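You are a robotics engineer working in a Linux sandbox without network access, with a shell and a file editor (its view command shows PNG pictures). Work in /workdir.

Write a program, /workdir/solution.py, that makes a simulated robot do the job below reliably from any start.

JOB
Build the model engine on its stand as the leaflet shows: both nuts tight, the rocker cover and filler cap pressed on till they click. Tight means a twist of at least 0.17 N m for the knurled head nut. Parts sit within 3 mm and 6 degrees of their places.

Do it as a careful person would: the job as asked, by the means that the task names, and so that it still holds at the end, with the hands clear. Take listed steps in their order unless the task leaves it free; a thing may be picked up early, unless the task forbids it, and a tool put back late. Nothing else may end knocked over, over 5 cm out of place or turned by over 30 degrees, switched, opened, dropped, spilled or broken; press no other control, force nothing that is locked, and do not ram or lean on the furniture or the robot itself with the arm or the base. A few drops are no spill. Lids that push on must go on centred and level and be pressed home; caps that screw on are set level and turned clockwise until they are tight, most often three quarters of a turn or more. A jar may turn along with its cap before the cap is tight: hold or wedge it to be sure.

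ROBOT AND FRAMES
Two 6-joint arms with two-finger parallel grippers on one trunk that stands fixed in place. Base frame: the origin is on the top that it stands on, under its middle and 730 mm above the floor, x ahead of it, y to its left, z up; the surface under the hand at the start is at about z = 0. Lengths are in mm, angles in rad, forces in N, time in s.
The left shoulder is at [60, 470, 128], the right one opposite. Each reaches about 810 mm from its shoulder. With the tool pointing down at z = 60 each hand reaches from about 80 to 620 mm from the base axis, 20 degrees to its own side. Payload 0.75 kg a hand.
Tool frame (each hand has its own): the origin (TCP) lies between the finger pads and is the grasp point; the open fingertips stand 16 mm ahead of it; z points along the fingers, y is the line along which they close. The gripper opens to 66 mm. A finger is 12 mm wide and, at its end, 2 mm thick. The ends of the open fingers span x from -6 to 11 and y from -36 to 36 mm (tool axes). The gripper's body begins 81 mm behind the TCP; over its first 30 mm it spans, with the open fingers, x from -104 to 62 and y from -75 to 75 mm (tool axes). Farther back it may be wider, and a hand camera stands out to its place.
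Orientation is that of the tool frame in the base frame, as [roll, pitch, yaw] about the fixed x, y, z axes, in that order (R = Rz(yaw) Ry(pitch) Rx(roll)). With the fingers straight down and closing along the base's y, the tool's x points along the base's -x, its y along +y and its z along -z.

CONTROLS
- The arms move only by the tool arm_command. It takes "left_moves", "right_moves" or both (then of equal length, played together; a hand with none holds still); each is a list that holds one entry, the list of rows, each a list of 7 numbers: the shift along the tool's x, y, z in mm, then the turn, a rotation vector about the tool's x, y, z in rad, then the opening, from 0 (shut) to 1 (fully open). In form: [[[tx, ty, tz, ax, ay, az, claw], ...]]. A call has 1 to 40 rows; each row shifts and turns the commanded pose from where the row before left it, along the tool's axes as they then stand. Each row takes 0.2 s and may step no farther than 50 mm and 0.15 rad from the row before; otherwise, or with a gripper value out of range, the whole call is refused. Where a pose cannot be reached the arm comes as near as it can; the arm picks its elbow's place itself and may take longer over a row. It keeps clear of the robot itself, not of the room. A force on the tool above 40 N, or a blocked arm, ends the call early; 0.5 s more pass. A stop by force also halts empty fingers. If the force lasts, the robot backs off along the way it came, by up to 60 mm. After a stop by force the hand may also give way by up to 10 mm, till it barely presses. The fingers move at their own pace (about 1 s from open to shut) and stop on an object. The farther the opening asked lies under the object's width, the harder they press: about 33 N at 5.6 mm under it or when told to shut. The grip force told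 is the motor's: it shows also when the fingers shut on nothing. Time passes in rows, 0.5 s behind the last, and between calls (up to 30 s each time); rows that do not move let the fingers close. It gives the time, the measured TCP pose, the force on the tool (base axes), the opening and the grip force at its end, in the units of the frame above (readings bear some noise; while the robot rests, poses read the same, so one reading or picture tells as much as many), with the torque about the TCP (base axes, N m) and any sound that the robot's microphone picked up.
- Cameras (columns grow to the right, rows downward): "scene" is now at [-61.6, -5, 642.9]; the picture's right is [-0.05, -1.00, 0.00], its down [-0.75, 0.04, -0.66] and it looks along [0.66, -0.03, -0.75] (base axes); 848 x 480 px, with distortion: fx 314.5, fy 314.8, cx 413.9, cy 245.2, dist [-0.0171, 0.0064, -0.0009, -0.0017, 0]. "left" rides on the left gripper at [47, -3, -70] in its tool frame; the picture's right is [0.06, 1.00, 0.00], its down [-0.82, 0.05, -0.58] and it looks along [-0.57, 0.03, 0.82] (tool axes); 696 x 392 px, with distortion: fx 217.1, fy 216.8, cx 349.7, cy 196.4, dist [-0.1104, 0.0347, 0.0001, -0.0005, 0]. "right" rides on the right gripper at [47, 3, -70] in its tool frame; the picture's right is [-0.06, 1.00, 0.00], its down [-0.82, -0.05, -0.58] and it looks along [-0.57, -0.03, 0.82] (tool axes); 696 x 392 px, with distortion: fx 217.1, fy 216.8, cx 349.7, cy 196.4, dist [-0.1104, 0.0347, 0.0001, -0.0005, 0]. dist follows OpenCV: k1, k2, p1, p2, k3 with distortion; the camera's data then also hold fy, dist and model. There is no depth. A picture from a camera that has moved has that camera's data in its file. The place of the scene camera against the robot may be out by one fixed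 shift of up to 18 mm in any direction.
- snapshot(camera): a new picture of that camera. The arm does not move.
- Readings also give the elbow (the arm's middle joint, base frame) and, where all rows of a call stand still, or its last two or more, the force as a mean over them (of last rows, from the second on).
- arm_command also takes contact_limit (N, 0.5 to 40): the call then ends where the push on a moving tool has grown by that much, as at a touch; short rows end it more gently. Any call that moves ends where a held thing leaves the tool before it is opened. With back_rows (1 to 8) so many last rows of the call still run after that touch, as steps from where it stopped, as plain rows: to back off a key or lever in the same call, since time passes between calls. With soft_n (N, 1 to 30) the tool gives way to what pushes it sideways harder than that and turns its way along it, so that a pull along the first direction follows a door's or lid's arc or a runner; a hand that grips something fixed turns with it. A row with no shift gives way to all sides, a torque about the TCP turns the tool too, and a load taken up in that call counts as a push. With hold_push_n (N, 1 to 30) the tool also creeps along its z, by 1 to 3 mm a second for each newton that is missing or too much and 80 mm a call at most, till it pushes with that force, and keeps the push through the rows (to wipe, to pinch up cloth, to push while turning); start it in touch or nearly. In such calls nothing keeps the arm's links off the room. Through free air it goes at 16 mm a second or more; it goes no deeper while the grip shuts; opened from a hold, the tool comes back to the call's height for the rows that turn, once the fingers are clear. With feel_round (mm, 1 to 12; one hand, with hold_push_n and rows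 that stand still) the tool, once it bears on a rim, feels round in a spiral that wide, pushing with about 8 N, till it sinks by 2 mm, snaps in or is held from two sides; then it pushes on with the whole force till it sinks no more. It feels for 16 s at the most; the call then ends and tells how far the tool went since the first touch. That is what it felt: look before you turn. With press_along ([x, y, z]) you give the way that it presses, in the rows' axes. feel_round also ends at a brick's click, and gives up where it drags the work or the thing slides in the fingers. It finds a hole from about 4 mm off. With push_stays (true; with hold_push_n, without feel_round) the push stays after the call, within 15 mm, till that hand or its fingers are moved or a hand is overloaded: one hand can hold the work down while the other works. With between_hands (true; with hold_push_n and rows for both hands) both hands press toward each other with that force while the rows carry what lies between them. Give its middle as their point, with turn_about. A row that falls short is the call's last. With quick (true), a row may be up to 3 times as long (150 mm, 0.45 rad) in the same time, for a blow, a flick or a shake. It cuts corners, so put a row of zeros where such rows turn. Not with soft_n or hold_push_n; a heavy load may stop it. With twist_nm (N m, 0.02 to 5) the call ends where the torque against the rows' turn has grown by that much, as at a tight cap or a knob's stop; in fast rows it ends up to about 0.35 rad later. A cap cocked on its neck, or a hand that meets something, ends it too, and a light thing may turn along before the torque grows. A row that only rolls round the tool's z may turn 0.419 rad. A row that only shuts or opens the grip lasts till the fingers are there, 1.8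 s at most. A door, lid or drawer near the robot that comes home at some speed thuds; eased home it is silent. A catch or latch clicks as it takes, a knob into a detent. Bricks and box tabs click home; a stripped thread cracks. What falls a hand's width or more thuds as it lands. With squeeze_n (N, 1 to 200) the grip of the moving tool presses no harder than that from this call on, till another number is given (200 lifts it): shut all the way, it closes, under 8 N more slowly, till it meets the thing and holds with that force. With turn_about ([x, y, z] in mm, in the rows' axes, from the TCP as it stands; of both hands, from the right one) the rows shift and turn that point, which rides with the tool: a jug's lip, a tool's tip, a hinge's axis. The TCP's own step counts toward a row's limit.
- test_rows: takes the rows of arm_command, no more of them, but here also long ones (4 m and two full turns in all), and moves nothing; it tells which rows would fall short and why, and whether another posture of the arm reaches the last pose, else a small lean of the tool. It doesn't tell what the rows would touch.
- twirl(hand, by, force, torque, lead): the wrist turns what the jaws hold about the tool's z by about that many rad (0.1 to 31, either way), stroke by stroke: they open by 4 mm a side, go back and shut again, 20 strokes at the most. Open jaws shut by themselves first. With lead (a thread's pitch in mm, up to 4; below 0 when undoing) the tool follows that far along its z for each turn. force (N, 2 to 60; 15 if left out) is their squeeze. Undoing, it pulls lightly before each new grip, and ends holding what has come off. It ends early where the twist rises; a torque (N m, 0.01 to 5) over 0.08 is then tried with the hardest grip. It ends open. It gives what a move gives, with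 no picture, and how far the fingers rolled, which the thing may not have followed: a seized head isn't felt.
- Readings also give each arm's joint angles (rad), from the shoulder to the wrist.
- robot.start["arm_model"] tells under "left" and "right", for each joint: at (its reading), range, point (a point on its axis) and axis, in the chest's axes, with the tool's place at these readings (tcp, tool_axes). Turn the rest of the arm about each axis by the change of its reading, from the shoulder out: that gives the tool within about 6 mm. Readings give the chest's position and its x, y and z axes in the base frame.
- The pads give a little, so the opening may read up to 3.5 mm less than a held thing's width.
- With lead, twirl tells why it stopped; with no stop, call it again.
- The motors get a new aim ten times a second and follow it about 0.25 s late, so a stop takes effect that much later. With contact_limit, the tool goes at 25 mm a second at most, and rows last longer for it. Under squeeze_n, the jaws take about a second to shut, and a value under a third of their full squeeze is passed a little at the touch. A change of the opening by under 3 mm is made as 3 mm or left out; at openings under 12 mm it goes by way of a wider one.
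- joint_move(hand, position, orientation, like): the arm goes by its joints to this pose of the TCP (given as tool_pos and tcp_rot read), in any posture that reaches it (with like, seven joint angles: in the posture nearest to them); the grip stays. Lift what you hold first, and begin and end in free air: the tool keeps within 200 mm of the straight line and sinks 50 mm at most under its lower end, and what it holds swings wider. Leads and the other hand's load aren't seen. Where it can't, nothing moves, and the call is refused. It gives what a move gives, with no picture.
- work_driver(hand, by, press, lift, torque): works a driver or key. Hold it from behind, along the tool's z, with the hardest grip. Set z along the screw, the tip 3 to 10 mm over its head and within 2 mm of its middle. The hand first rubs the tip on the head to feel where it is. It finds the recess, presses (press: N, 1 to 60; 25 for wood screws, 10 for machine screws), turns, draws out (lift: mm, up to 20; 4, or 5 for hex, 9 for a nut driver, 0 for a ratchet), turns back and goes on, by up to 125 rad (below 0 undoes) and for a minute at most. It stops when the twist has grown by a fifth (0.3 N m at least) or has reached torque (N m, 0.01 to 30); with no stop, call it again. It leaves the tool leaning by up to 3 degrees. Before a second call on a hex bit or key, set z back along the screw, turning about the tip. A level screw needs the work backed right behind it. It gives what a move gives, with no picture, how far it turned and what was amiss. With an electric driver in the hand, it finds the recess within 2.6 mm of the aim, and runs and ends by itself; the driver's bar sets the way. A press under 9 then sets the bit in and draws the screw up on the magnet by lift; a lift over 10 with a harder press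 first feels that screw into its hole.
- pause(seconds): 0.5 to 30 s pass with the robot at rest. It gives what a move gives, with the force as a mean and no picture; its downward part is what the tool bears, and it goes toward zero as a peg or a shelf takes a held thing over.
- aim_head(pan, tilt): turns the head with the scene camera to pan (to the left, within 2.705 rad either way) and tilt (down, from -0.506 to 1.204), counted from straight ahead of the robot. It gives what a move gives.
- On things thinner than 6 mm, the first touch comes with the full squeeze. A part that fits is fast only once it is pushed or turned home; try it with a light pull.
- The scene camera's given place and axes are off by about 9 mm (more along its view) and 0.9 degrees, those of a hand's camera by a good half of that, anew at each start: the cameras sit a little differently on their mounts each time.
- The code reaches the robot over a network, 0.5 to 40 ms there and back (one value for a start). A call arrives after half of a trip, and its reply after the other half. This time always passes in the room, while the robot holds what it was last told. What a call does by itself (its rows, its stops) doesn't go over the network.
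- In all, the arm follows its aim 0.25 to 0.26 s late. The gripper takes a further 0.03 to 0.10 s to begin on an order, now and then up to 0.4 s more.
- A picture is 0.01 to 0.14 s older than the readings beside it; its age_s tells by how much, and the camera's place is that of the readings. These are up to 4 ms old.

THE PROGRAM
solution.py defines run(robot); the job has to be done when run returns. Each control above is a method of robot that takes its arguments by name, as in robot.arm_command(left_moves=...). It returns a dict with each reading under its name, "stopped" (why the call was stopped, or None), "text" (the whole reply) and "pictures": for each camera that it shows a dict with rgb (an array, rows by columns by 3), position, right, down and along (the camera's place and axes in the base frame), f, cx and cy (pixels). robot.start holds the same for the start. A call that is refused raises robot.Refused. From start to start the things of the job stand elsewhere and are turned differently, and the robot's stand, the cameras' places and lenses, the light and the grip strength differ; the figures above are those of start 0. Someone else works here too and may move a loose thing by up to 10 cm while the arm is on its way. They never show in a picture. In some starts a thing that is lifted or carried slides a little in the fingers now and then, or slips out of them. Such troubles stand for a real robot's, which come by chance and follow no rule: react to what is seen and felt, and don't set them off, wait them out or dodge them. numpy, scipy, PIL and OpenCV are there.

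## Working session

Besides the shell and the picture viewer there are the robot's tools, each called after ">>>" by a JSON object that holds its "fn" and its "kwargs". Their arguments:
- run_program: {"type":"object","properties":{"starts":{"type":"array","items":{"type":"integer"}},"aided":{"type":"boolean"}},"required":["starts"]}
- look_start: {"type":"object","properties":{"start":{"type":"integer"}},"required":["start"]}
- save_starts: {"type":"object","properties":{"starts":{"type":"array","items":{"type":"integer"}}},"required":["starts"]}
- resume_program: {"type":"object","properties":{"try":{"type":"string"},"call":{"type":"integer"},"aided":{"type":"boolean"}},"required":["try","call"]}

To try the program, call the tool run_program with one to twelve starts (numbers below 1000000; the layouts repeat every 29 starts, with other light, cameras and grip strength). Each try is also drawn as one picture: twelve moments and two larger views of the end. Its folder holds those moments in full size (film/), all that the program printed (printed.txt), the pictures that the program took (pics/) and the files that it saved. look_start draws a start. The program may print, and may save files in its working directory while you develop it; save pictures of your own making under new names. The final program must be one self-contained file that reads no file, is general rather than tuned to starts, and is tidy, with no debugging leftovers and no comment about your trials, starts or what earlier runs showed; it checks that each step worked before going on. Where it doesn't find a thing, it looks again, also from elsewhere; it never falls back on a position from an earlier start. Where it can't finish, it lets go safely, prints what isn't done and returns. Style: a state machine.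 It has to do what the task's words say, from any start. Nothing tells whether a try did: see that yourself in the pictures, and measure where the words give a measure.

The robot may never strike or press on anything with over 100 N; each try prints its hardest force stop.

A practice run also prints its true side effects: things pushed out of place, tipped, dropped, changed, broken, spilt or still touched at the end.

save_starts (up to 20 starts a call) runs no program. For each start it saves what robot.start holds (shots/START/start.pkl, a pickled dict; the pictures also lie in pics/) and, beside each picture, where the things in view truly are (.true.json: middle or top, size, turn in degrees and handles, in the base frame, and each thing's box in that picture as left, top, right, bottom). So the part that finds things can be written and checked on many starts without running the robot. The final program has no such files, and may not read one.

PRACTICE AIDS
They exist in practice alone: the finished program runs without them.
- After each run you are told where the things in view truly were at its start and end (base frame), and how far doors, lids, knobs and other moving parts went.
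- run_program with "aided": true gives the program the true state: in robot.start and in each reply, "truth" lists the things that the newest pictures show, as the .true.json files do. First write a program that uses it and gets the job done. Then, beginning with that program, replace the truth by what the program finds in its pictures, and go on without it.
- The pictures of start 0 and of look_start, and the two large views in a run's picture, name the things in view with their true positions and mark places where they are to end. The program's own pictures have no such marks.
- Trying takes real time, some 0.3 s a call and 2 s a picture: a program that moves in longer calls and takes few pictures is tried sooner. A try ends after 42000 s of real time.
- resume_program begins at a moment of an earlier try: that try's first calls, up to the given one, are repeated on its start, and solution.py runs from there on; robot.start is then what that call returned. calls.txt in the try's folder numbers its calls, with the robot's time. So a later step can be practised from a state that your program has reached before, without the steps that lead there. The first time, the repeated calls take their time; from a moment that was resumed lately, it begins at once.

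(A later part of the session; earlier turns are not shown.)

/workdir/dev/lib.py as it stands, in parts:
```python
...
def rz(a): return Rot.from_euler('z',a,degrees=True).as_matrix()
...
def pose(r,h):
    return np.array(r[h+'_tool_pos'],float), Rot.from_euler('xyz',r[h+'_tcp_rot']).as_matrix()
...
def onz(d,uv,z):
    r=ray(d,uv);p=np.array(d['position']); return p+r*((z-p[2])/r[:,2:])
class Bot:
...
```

View /workdir/pics/a.png

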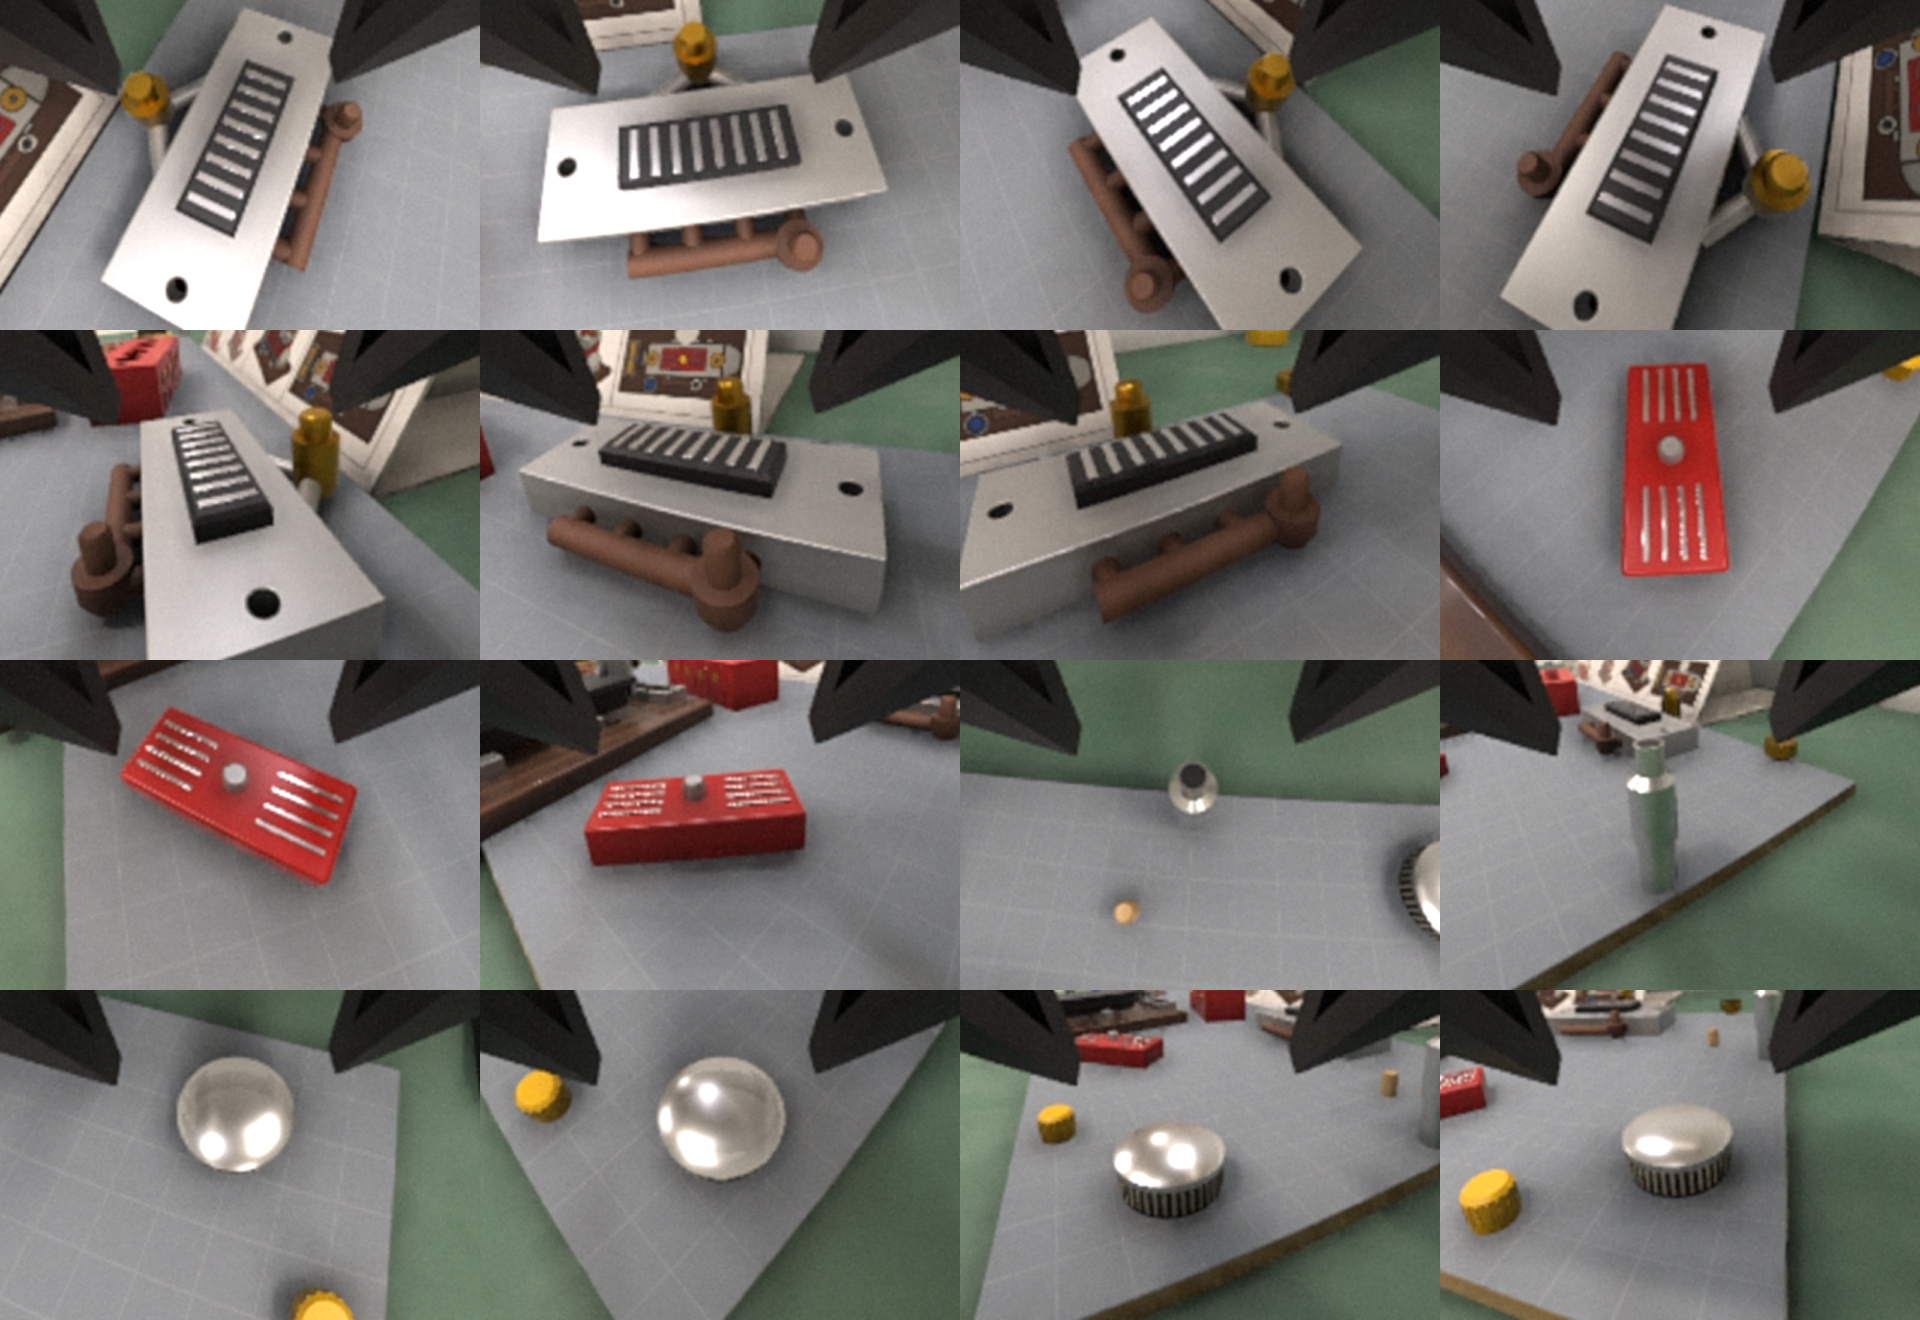

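View /workdir/pics/b.png

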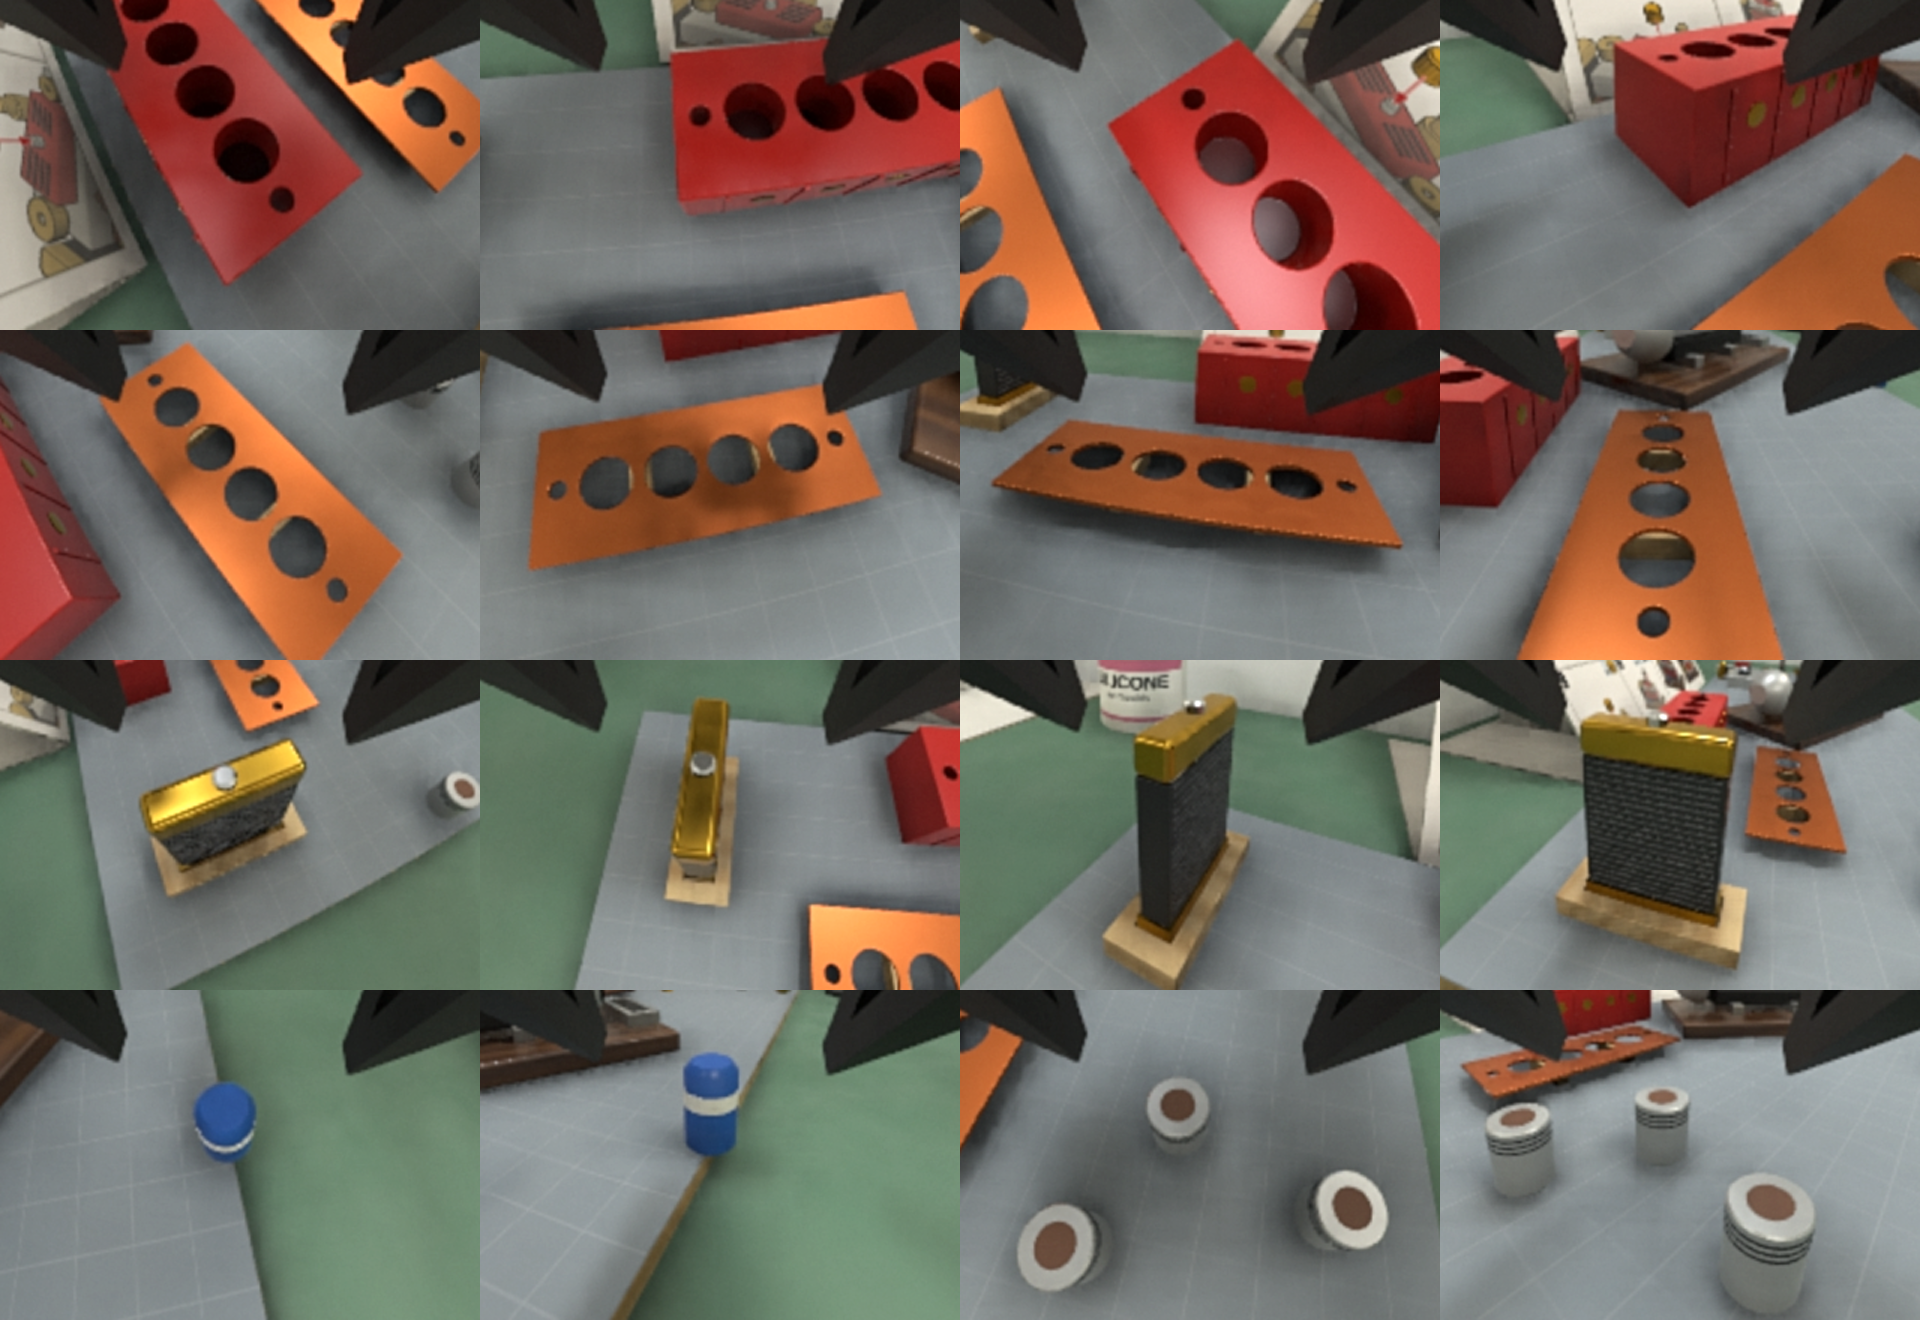

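```bash
cd /workdir/dev; cat > geo.py <<'E'
# offline geometry fitting
from lib import *
from scipy.optimize import least_squares
from scipy import ndimage as ndi
def T(R=np.eye(3),p=(0,0,0)):
    M=np.eye(4);M[:3,:3]=R;M[:3,3]=p;return M
def inv(M): return T(M[:3,:3].T,-M[:3,:3].T@M[:3,3])
def ap(M,P): return np.asarray(P)@M[:3,:3].T+M[:3,3]
def ex(x): return T(cv2.Rodrigues(np.array(x[3:6],float))[0],x[:3])
def lg(M): return np.r_[M[:3,3],Rot.from_matrix(M[:3,:3]).as_rotvec()]
def camT(d):
    R=np.array([d['right'],d['down'],d['along']]).T; u,_,v=np.linalg.svd(R); return T(u@v,d['position'])
def proj(d,Q):
    z=np.maximum(Q[:,2],1e-3);x=Q[:,0]/z;y=Q[:,1]/z;k1,k2,p1,p2,k3=d['dist'];r=x*x+y*y;s=1+r*(k1+r*k2)
    return np.c_[(x*s+2*p1*x*y+p2*(r+2*x*x))*d['f']+d['cx'],(y*s+p1*(r+2*y*y)+2*p2*x*y)*d['fy']+d['cy']]
class M:
    def __init__(s): s.P=[];s.D=[];s.boxes=[];s.cyls=[];s.sil=[];s.g=[]
    def add(s,P,D): s.P.append(P);s.D.append(D);s.g.append(np.full(len(P),len(s.g)))
    def line(s,a,b,n):
        a=np.array(a,float);b=np.array(b,float);t=(np.arange(n)[:,None]+1)/(n+1);s.add(a+(b-a)*t,np.tile((b-a)/np.linalg.norm(b-a),(n,1)))
    def rect(s,x0,x1,y0,y1,z,nx,ny):
        for y in(y0,y1): s.line((x0,y,z),(x1,y,z),nx)
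        for x in(x0,x1): s.line((x,y0,z),(x,y1,z),ny)
    def box(s,x0,x1,y0,y1,z0,z1,nx=0,ny=0,nz=0,bottom=True):
        s.boxes.append((x0,y0,z0,x1,y1,z1))
        if nx:
            s.rect(x0,x1,y0,y1,z1,nx,ny)
            if bottom: s.rect(x0,x1,y0,y1,z0,nx,ny)
        if nz:
            for x in(x0,x1):
                for y in(y0,y1): s.line((x,y,z0),(x,y,z1),nz)
    def circ(s,x,y,z,r,n):
        a=np.arange(n)*2*np.pi/n;s.add(np.c_[x+r*np.cos(a),y+r*np.sin(a),z+0*a],np.c_[-np.sin(a),np.cos(a),0*a])
    def cyl(s,x,y,r,z0,z1,n=0,nz=0,bottom=False):
        s.cyls.append((x,y,r,z0,z1))
        if n: s.circ(x,y,z1,r,n)
        if bottom: s.circ(x,y,z0,r,n)
        if nz: s.sil.append((x,y,r,z0,z1,nz))
    def pts(s,eye):
        P=list(s.P);D=list(s.D)
        for x,y,r,z0,z1,n in s.sil:
            d=eye[:2]-(x,y);a=np.arctan2(d[1],d[0]);b=np.arccos(min(1,r/np.linalg.norm(d)));z=z0+(z1-z0)*(np.arange(n)+1)/(n+1)
            for c in(a+b,a-b): P.append(np.c_[x+r*np.cos(c)+0*z,y+r*np.sin(c)+0*z,z]);D.append(np.tile([0,0,1.],(n,1)))
        return np.vstack(P),np.vstack(D)
    def hidden(s,P,eye,m=0.15):
        d=eye-P;d[np.abs(d)<1e-9]=1e-9;h=np.zeros(len(P),bool)
        for b in s.boxes:
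            t0=(np.array(b[:3])+m-P)/d;t1=(np.array(b[3:])-m-P)/d
            h|=np.maximum(np.minimum(t0,t1).max(1),0)<np.minimum(np.maximum(t0,t1).min(1),1)
        for x,y,r,z0,z1 in s.cyls:
            o=P[:,:2]-(x,y);a=(d[:,:2]**2).sum(1);b=(o*d[:,:2]).sum(1);q=np.sqrt(np.maximum(b*b-a*((o*o).sum(1)-(r-m)**2),0))
            t0=(z0+m-P[:,2])/d[:,2];t1=(z1-m-P[:,2])/d[:,2]
            h|=np.maximum(np.maximum((-b-q)/a,np.minimum(t0,t1)),0)<np.minimum(np.minimum((-b+q)/a,np.maximum(t0,t1)),1)
        return h
FING=np.zeros((392,696),np.uint8)
cv2.fillPoly(FING,[np.array([[0,215],[150,190],[255,140],[282,145],[282,200],[225,392],[0,392]]),np.array([[696,205],[540,185],[430,138],[402,145],[402,200],[470,392],[696,392]])],1)
def view(m,d,C):   # C camera pose in object frame
    P,D=m.pts(C[:3,3]);I=inv(C);Q=ap(I,P);uv=proj(d,Q);t=proj(d,ap(I,P+D*.1))-uv;t/=np.linalg.norm(t,axis=1)[:,None]+1e-12
    H,W=d['rgb'].shape[:2]
    ok=~m.hidden(P,C[:3,3])&(Q[:,2]>10)&(uv>4).all(1)&(uv<(W-5,H-5)).all(1)
    if W==696: ok[ok]&=FING[uv[ok,1].astype(int),uv[ok,0].astype(int)]==0
    return uv,np.c_[-t[:,1],t[:,0]],ok
def feat(d):
    if 'F' not in d: d['F']=cv2.GaussianBlur(d['rgb'].astype(np.float32),(0,0),0.6)
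    return d['F']
def prof(d,uv,n,w):
    s=np.arange(-w-1,w+1.01,.25);t=np.c_[n[:,1],-n[:,0]];v=0
    for k in(-1,0,1):
        g=(uv[:,None]+k*t[:,None]+n[:,None]*s[:,None]).astype(np.float32)
        v=v+cv2.remap(feat(d),g[...,0],g[...,1],cv2.INTER_CUBIC,borderMode=cv2.BORDER_REPLICATE)/3
    return s[2:-2],np.linalg.norm(v[:,4:]-v[:,:-4],axis=2)
def match(d,uv,n,w):
    s,g=prof(d,uv,n,w)
    pk=(g[:,1:-1]>g[:,:-2])&(g[:,1:-1]>=g[:,2:])
    sc=np.where(pk,np.sqrt(g[:,1:-1])*np.exp(-.5*(s[1:-1]/w)**2),0);i=sc.argmax(1)+1;r=np.arange(len(i))
    a,b,c=g[r,i-1],g[r,i],g[r,i+1];o=s[i]+.125*(a-c)/np.minimum(a-2*b+c,-1e-6)
    return uv+n*np.clip(o,-w-1,w+1)[:,None],np.where(sc.max(1)>0,np.clip((b-4)/15,0,1),0)
def coarse(m,d,C,rad=28):
    F=cv2.GaussianBlur(np.sqrt(feat(d)),(0,0),1);gx=cv2.Sobel(F,-1,1,0)/8;gy=cv2.Sobel(F,-1,0,1)/8;best=(-1,)
    for roll in (-4,-2,0,2,4):
      for dz in (-8,0,8):
        C1=C@T(rz(roll),(0,0,dz));uv,n,ok=view(m,d,C1);P=m.pts(C1[:3,3])[0][ok];n=n[ok];Q=ap(inv(C1),P)
        if ok.sum()<10: continue
        a=np.arange(-rad,rad+1,2)/d['f'];A=np.array([(i,j,0) for i in a for j in a]);R=Rot.from_rotvec(A).as_matrix()
        u=proj(d,np.einsum('kji,nj->kni',R,Q).reshape(-1,3)).reshape(len(A),-1,2).astype(np.float32)
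        g=np.linalg.norm(cv2.remap(gx,u[...,0],u[...,1],1)*n[:,:1]+cv2.remap(gy,u[...,0],u[...,1],1)*n[:,1:],axis=2)
        g2=np.linalg.norm(cv2.remap(gx,u[...,0],u[...,1],1)*n[:,1:]-cv2.remap(gy,u[...,0],u[...,1],1)*n[:,:1],axis=2)
        sc=np.clip(g-g2,0,.8).mean(1);k=sc.argmax()
        if sc[k]>best[0]: best=(sc[k],C1@T(R[k]))
    return best[1] if len(best)>1 else C
def track(m,d,C,ws=(5,4,3,2,2,1.5),prior=(15,.08)):
    C0=C
    for w in ws:
        uv,n,ok=view(m,d,C);n=n[ok];P=m.pts(C[:3,3])[0][ok]
        if ok.sum()<10: return C,9
        tg,wt=match(d,uv[ok],n,w)
        f=lambda x:np.r_[((proj(d,ap(inv(C@ex(x)),P))-tg)*n).sum(1)*wt,lg(inv(C0)@C@ex(x))/np.repeat(prior,3)*.3]
        r=least_squares(f,np.zeros(6),loss='cauchy',f_scale=w/4,x_scale=[1,1,1,.01,.01,.01]);C=C@ex(r.x)
    return C,np.median(np.abs(r.fun[:-6][wt>.5]))
def bundle(mk,par,ds,Cs,ws=(3,2,1.5,1.5),sig=3):
    keys=list(par);v0=np.array([par[k] for k in keys],float);v=v0.copy();Cs=list(Cs);nk=len(keys)
    for w in ws:
        m=mk(dict(zip(keys,v)));obs=[]
        for d,C in zip(ds,Cs):
            uv,n,ok=view(m,d,C);obs.append((ok,n[ok],*match(d,uv[ok],n[ok],w)))
        for it in range(5):
            ms=[mk(dict(zip(keys,v+e*.01))) for e in np.vstack([np.zeros(nk),np.eye(nk)])]
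            N=nk+6*len(Cs);H=np.zeros((N,N));b=np.zeros(N);H[:nk,:nk]=np.eye(nk)*(.3/sig)**2;b[:nk]=(v0-v)*(.3/sig)**2;res=[]
            for i,(d,C,(ok,n,tg,wt)) in enumerate(zip(ds,Cs,obs)):
                f=lambda m,C:((proj(d,ap(inv(C),m.pts(C[:3,3])[0][ok]))-tg)*n).sum(1)
                r=f(ms[0],C);J=np.array([(f(mm,C)-r)/.01 for mm in ms[1:]]+[(f(ms[0],C@ex(e*1e-4))-r)/1e-4 for e in np.eye(6)]).T
                W=wt**2/(1+(r/(w/4))**2)**2;ix=np.r_[:nk,nk+6*i:nk+6*i+6];H[np.ix_(ix,ix)]+=J.T@(J*W[:,None])+np.diag(np.r_[np.zeros(nk),1e-3,1e-3,1e-3,30,30,30]);b[ix]-=J.T@(W*r);res.append(np.median(np.abs(r[wt>.5])))
            x=np.linalg.solve(H,b);v+=x[:nk];Cs=[C@ex(x[nk+6*i:nk+6*i+6]) for i,C in enumerate(Cs)]
    sd=np.sqrt(np.diag(np.linalg.inv(H)))[:nk]*.3
    print(' '.join(f'{k}={a:.2f}'+(f'(±{s:.1f})' if s>.15 else '') for k,a,s in zip(keys,v,sd)));print('res',np.round(res,2))
    return dict(zip(keys,v)),Cs
def draw(m,d,C,s=3,size=(220,160),gain=1.5,centre=None):
    uv,n,ok=view(m,d,C);c=np.round((uv[ok].min(0)+uv[ok].max(0))/2 if centre is None else proj(d,ap(inv(C),[centre]))[0]) if ok.any() else np.array([348,100]);o=c-np.array(size)//2
    im=cv2.warpAffine(cv2.convertScaleAbs(d['rgb'][...,::-1],alpha=gain),np.array([[s,0,-o[0]*s],[0,s,-o[1]*s]],float),(size[0]*s,size[1]*s),flags=cv2.INTER_CUBIC)
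    for p in (uv[ok]-o)*s: cv2.circle(im,(int(p[0]*16),int(p[1]*16)),14,(0,255,0),-1,cv2.LINE_AA,4)
    return cv2.rotate(im,cv2.ROTATE_180) if d['rgb'].shape[1]==696 else im
def mont(ims,n,out='../pics/a.png'):
    ims=list(ims)+[ims[0]*0]*(-len(ims)%n);cv2.imwrite(out,np.vstack([np.hstack(ims[i:i+n]) for i in range(0,len(ims),n)]))
E
cat > g_stand.py <<'E'
from geo import *
from types import SimpleNamespace as NS
par=dict(bz=12,sx0=-108,sx1=-86,sy=33,sz=24,sw=3,rx=-50,ry=-43,rz=30,ro=14,ri=11,dz=44,dx=65,dy=26,ux0=-56,ux1=56,ur=3,uz=121,f0=-20,f1=40,fw=5,fy=35,fz=22)
def mk(p):
    p=NS(**p);m=M()
    m.box(-112,96,-58,58,0,p.bz,40,22,2)
    m.box(p.sx0,p.sx1,-p.sy,p.sy,p.bz,p.sz,8,24,bottom=False);m.rect(p.sx0+p.sw,p.sx1-p.sw,-p.sy+p.sw,p.sy-p.sw,p.sz,6,22)
    m.cyl(p.rx,p.ry,p.ro,p.bz,p.rz,32);m.circ(p.rx,p.ry,p.rz,p.ri,28)
    m.box(-p.dx,p.dx,-p.dy,p.dy,p.dz-5,p.dz)
    for y in(-p.dy,p.dy): m.line((-60,y,p.dz),(60,y,p.dz),20)
    for x in(p.ux0,p.ux1): m.cyl(x,0,p.ur,p.dz,p.uz,10,16)
    for x in(p.f0,p.f1):
        for s in(-1,1):
            m.line((x-p.fw,s*p.fy,p.fz),(x+p.fw,s*p.fy,p.fz),4)
            for e in(-1,1): m.line((x+e*p.fw,s*p.fy,p.fz),(x+e*p.fw,s*(p.fy-9),p.fz),4)
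    m.box(66,88,-26,26,14,66);m.box(-80,-66,-18,18,20,80)
    return m
if __name__=='__main__':
    L=pickle.load(open('../runs/006_start2/log.pkl','rb'))[1:]
    S=T(rz(-6),(261,-163,8))@T(p=(8,0,0));m=mk(par)
    ds=[e['pic'] for e in L];Cs=[]
    for d in ds:
        C=coarse(m,d,inv(S)@camT(d));C,r=track(m,d,C);Cs.append(C)
    pickle.dump(Cs,open('Cs0.pkl','wb'))
    mont([draw(m,ds[i],Cs[i],2,(300,240)) for i in (0,2,3,5,7,9,11,13,15)],3)
E
time python3 g_stand.py
```

```text
real	0m21.710s
user	0m21.338s
sys	0m2.831s
```

View /workdir/pics/a.png

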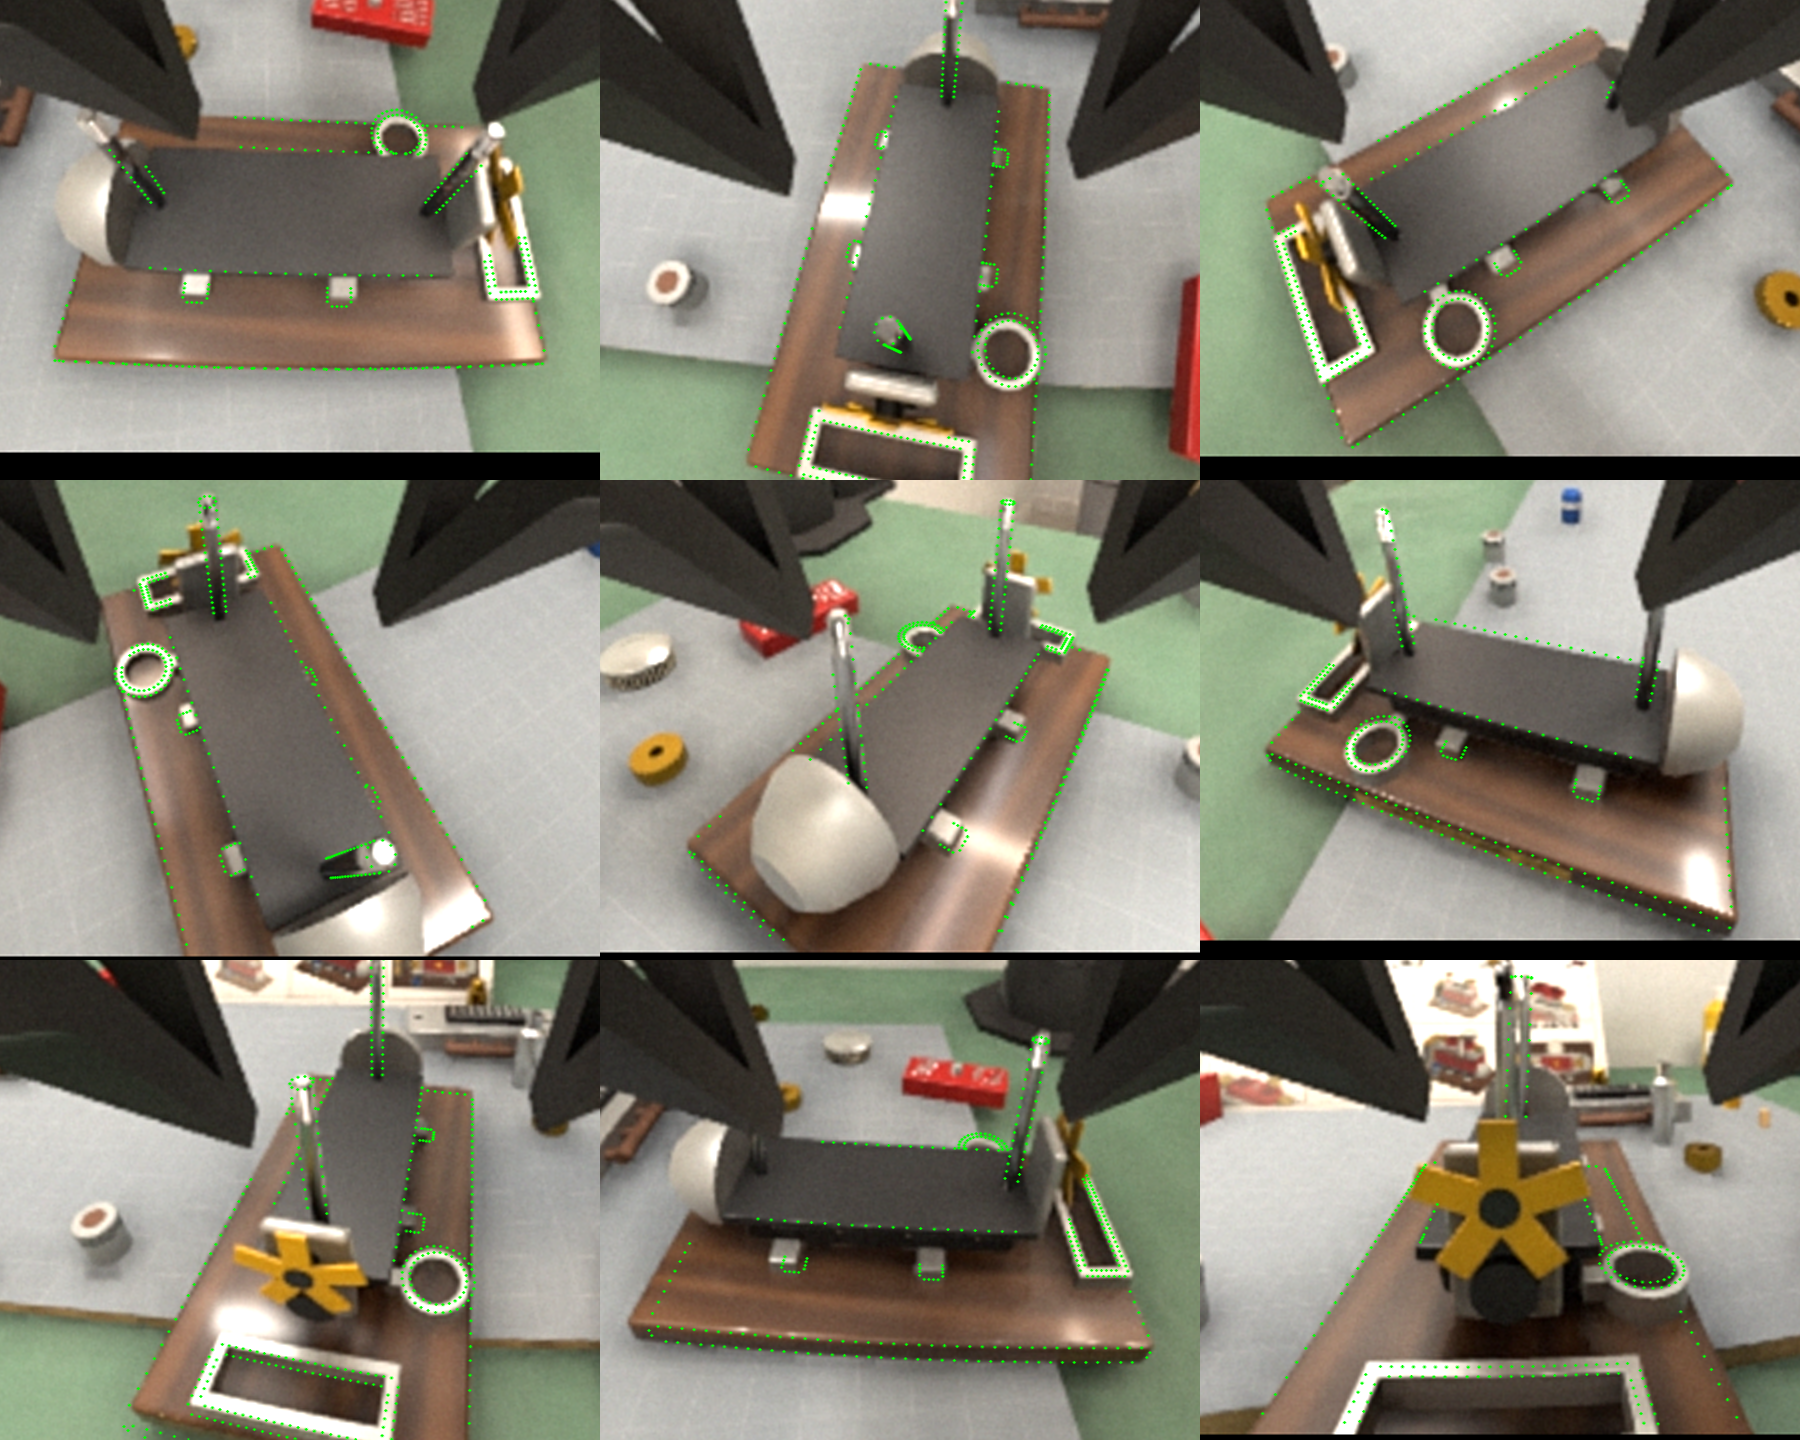

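```bash
cd /workdir/dev; cat > g_stand2.py <<'E'
from g_stand import *
L=pickle.load(open('../runs/006_start2/log.pkl','rb'))[1:]
ds=[e['pic'] for e in L];Cs=pickle.load(open('Cs0.pkl','rb'))
S=T(rz(-6),(261,-163,8))@T(p=(8,0,0))
par.update(sw=4,fy=34,fz=24,dz=42)
par,C2=bundle(mk,par,ds[:13],Cs[:13],ws=(3,3,2,2,1.5,1.5))
m=mk(par);Cs=[track(m,d,coarse(m,d,inv(S)@camT(d)),ws=(5,5,4,4,3,2,2,1.5))[0] for d in ds]
par,Cs=bundle(mk,par,ds,Cs,ws=(2,2,1.5,1.5,1.2))
pickle.dump((par,Cs),open('stand.pkl','wb'));m=mk(par)
for e,d,C in zip(L,ds,Cs):
    p,R=pose(e['r'],'right');Tt=T(R,p);X=inv(Tt)@camT(d);E=S@C@inv(X)
    print(np.round(E[:3,3]-p,1),np.round(np.degrees(Rot.from_matrix(E[:3,:3]@R.T).as_rotvec()),1),e['r']['right_joint angles'])
print(lg(X))
mont([draw(m,ds[i],Cs[i],3,(220,160)) for i in (3,9,13,15,17,21)],3)
E
time python3 g_stand2.py
```

```text
bz=11.37(±0.2) sx0=-109.66 sx1=-85.45 sy=33.22 sz=21.81(±0.2) sw=4.72 rx=-51.12 ry=-43.15 rz=25.75(±0.2) ro=13.30 ri=11.37 dz=39.94(±0.2) dx=65.00(±3.0) dy=26.10 ux0=-56.56 ux1=56.97 ur=2.74 uz=118.46(±0.2) f0=-22.16 f1=40.47 fw=5.51 fy=31.72 fz=20.78(±0.2)
res [0.2  0.22 0.23 0.19 0.24 0.31 0.22 0.37 0.41 0.23 0.2  0.24 0.17]
bz=12.33 sx0=-109.70 sx1=-85.45 sy=33.31 sz=22.31 sw=4.72 rx=-51.41 ry=-43.18 rz=25.81 ro=12.89 ri=11.74 dz=40.48 dx=65.00(±3.0) dy=26.30 ux0=-56.33 ux1=57.76 ur=2.73 uz=118.44 f0=-21.77 f1=40.91 fw=5.76 fy=31.83 fz=21.45
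res [0.2  0.22 0.21 0.2  0.27 0.32 0.23 0.26 0.32 0.2  0.19 0.24 0.16 0.19
 0.27 0.32 0.21 0.25 0.22 0.23 0.22 0.21]
[1.5 1.9 5.3] [0.6 5.1 0.5] [1.007, 0.073, 0.0, 1.723, -0.016, 1.365, 2.635]
[-3.1 -0.3  6.3] [1.1 4.4 0.2] [1.014, 0.075, 0.0, 1.726, -0.012, 1.358, 1.782]
[-4.9 -2.6  6.5] [1.1 4.1 0.4] [1.018, 0.045, 0.0, 1.763, -0.016, 1.347, 0.909]
[-2.5 -8.1  4.9] [2.5 4.6 0.5] [1.0, 0.033, 0.0, 1.778, -0.016, 1.344, 0.014]
[ 1.6 -8.   5.4] [2.2 4.8 0.5] [0.976, 0.031, 0.0, 1.777, -0.014, 1.349, -0.878]
[ 4.6 -4.8  6.1] [1.6 4.9 0.5] [0.974, 0.054, 0.0, 1.747, -0.017, 1.354, -1.756]
[ 4.6 -1.7  6. ] [1.5 4.8 0.4] [0.977, 0.077, 0.0, 1.716, -0.017, 1.361, -2.618]
[10.   0.6  4.8] [2.1 5.6 0.9] [0.84, 0.552, 0.0, 1.101, 0.147, 1.901, -2.744]
[ 9.3 -3.1  5.4] [3.8 4.2 1. ] [0.628, 0.271, 0.0, 1.559, 0.353, 1.564, -2.164]
[ 4.4 -5.7  7.4] [3.  2.7 0.5] [0.581, -0.147, 0.0, 2.072, 0.447, 1.138, -1.47]
[-3.6 -9.   1.5] [ 1.6  3.2 -0.1] [0.991, -0.428, 0.0, 2.325, -0.017, 0.815, 0.01]
[-5.4 -9.3  0.4] [-0.3  3.8 -0.6] [1.407, -0.157, 0.0, 2.094, -0.476, 1.141, 1.473]
[-4.4 -1.6  2.1] [-1.   4.9 -0.5] [1.368, 0.251, 0.0, 1.587, -0.386, 1.562, 2.162]
[1.9 1.5 3.8] [0.6 5.8 0.4] [1.148, 0.557, 0.0, 1.101, -0.176, 1.904, 2.751]
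[ -3.1 -10.4  -1.6] [-1.9  4.2 -1.2] [1.662, -0.054, 0.0, 1.953, -0.782, 1.459, 1.894]
[-6.1 -8.2 -0.8] [-2.9  1.5 -3.7] [1.679, 0.089, 0.0, 2.142, -0.913, 1.283, 2.187]
[ -2.3 -14.9  -3.7] [-0.8  3.1 -1.5] [1.602, -0.466, 0.0, 2.323, -0.827, 1.082, 1.463]
[  2.7 -13.6  -2.1] [-0.6  2.  -2.9] [1.621, -0.286, 0.0, 2.557, -1.169, 0.878, 1.97]
[ -4.2 -10.7   1.9] [1.4 3.2 0.3] [1.075, -0.56, 0.0, 2.281, -0.068, 0.93, 0.059]
[-2.1 -8.8 -0.2] [ 0.9  3.1 -0.8] [1.075, -0.562, 0.0, 2.611, -0.106, 0.517, 0.101]
[ 2.5 -8.4  7.6] [3.5 2.5 0.9] [0.59, -0.356, 0.0, 2.135, 0.513, 1.178, -1.079]
[ 3.9 -4.1  7. ] [ 3.7  1.8 -0.1] [0.489, -0.328, 0.0, 2.443, 0.744, 0.923, -1.457]
[ 47.35147232   3.97661161 -70.97812783  -0.46733667  -0.49806859
   1.57377326]
real	0m27.956s
user	0m28.609s
sys	0m2.112s
```

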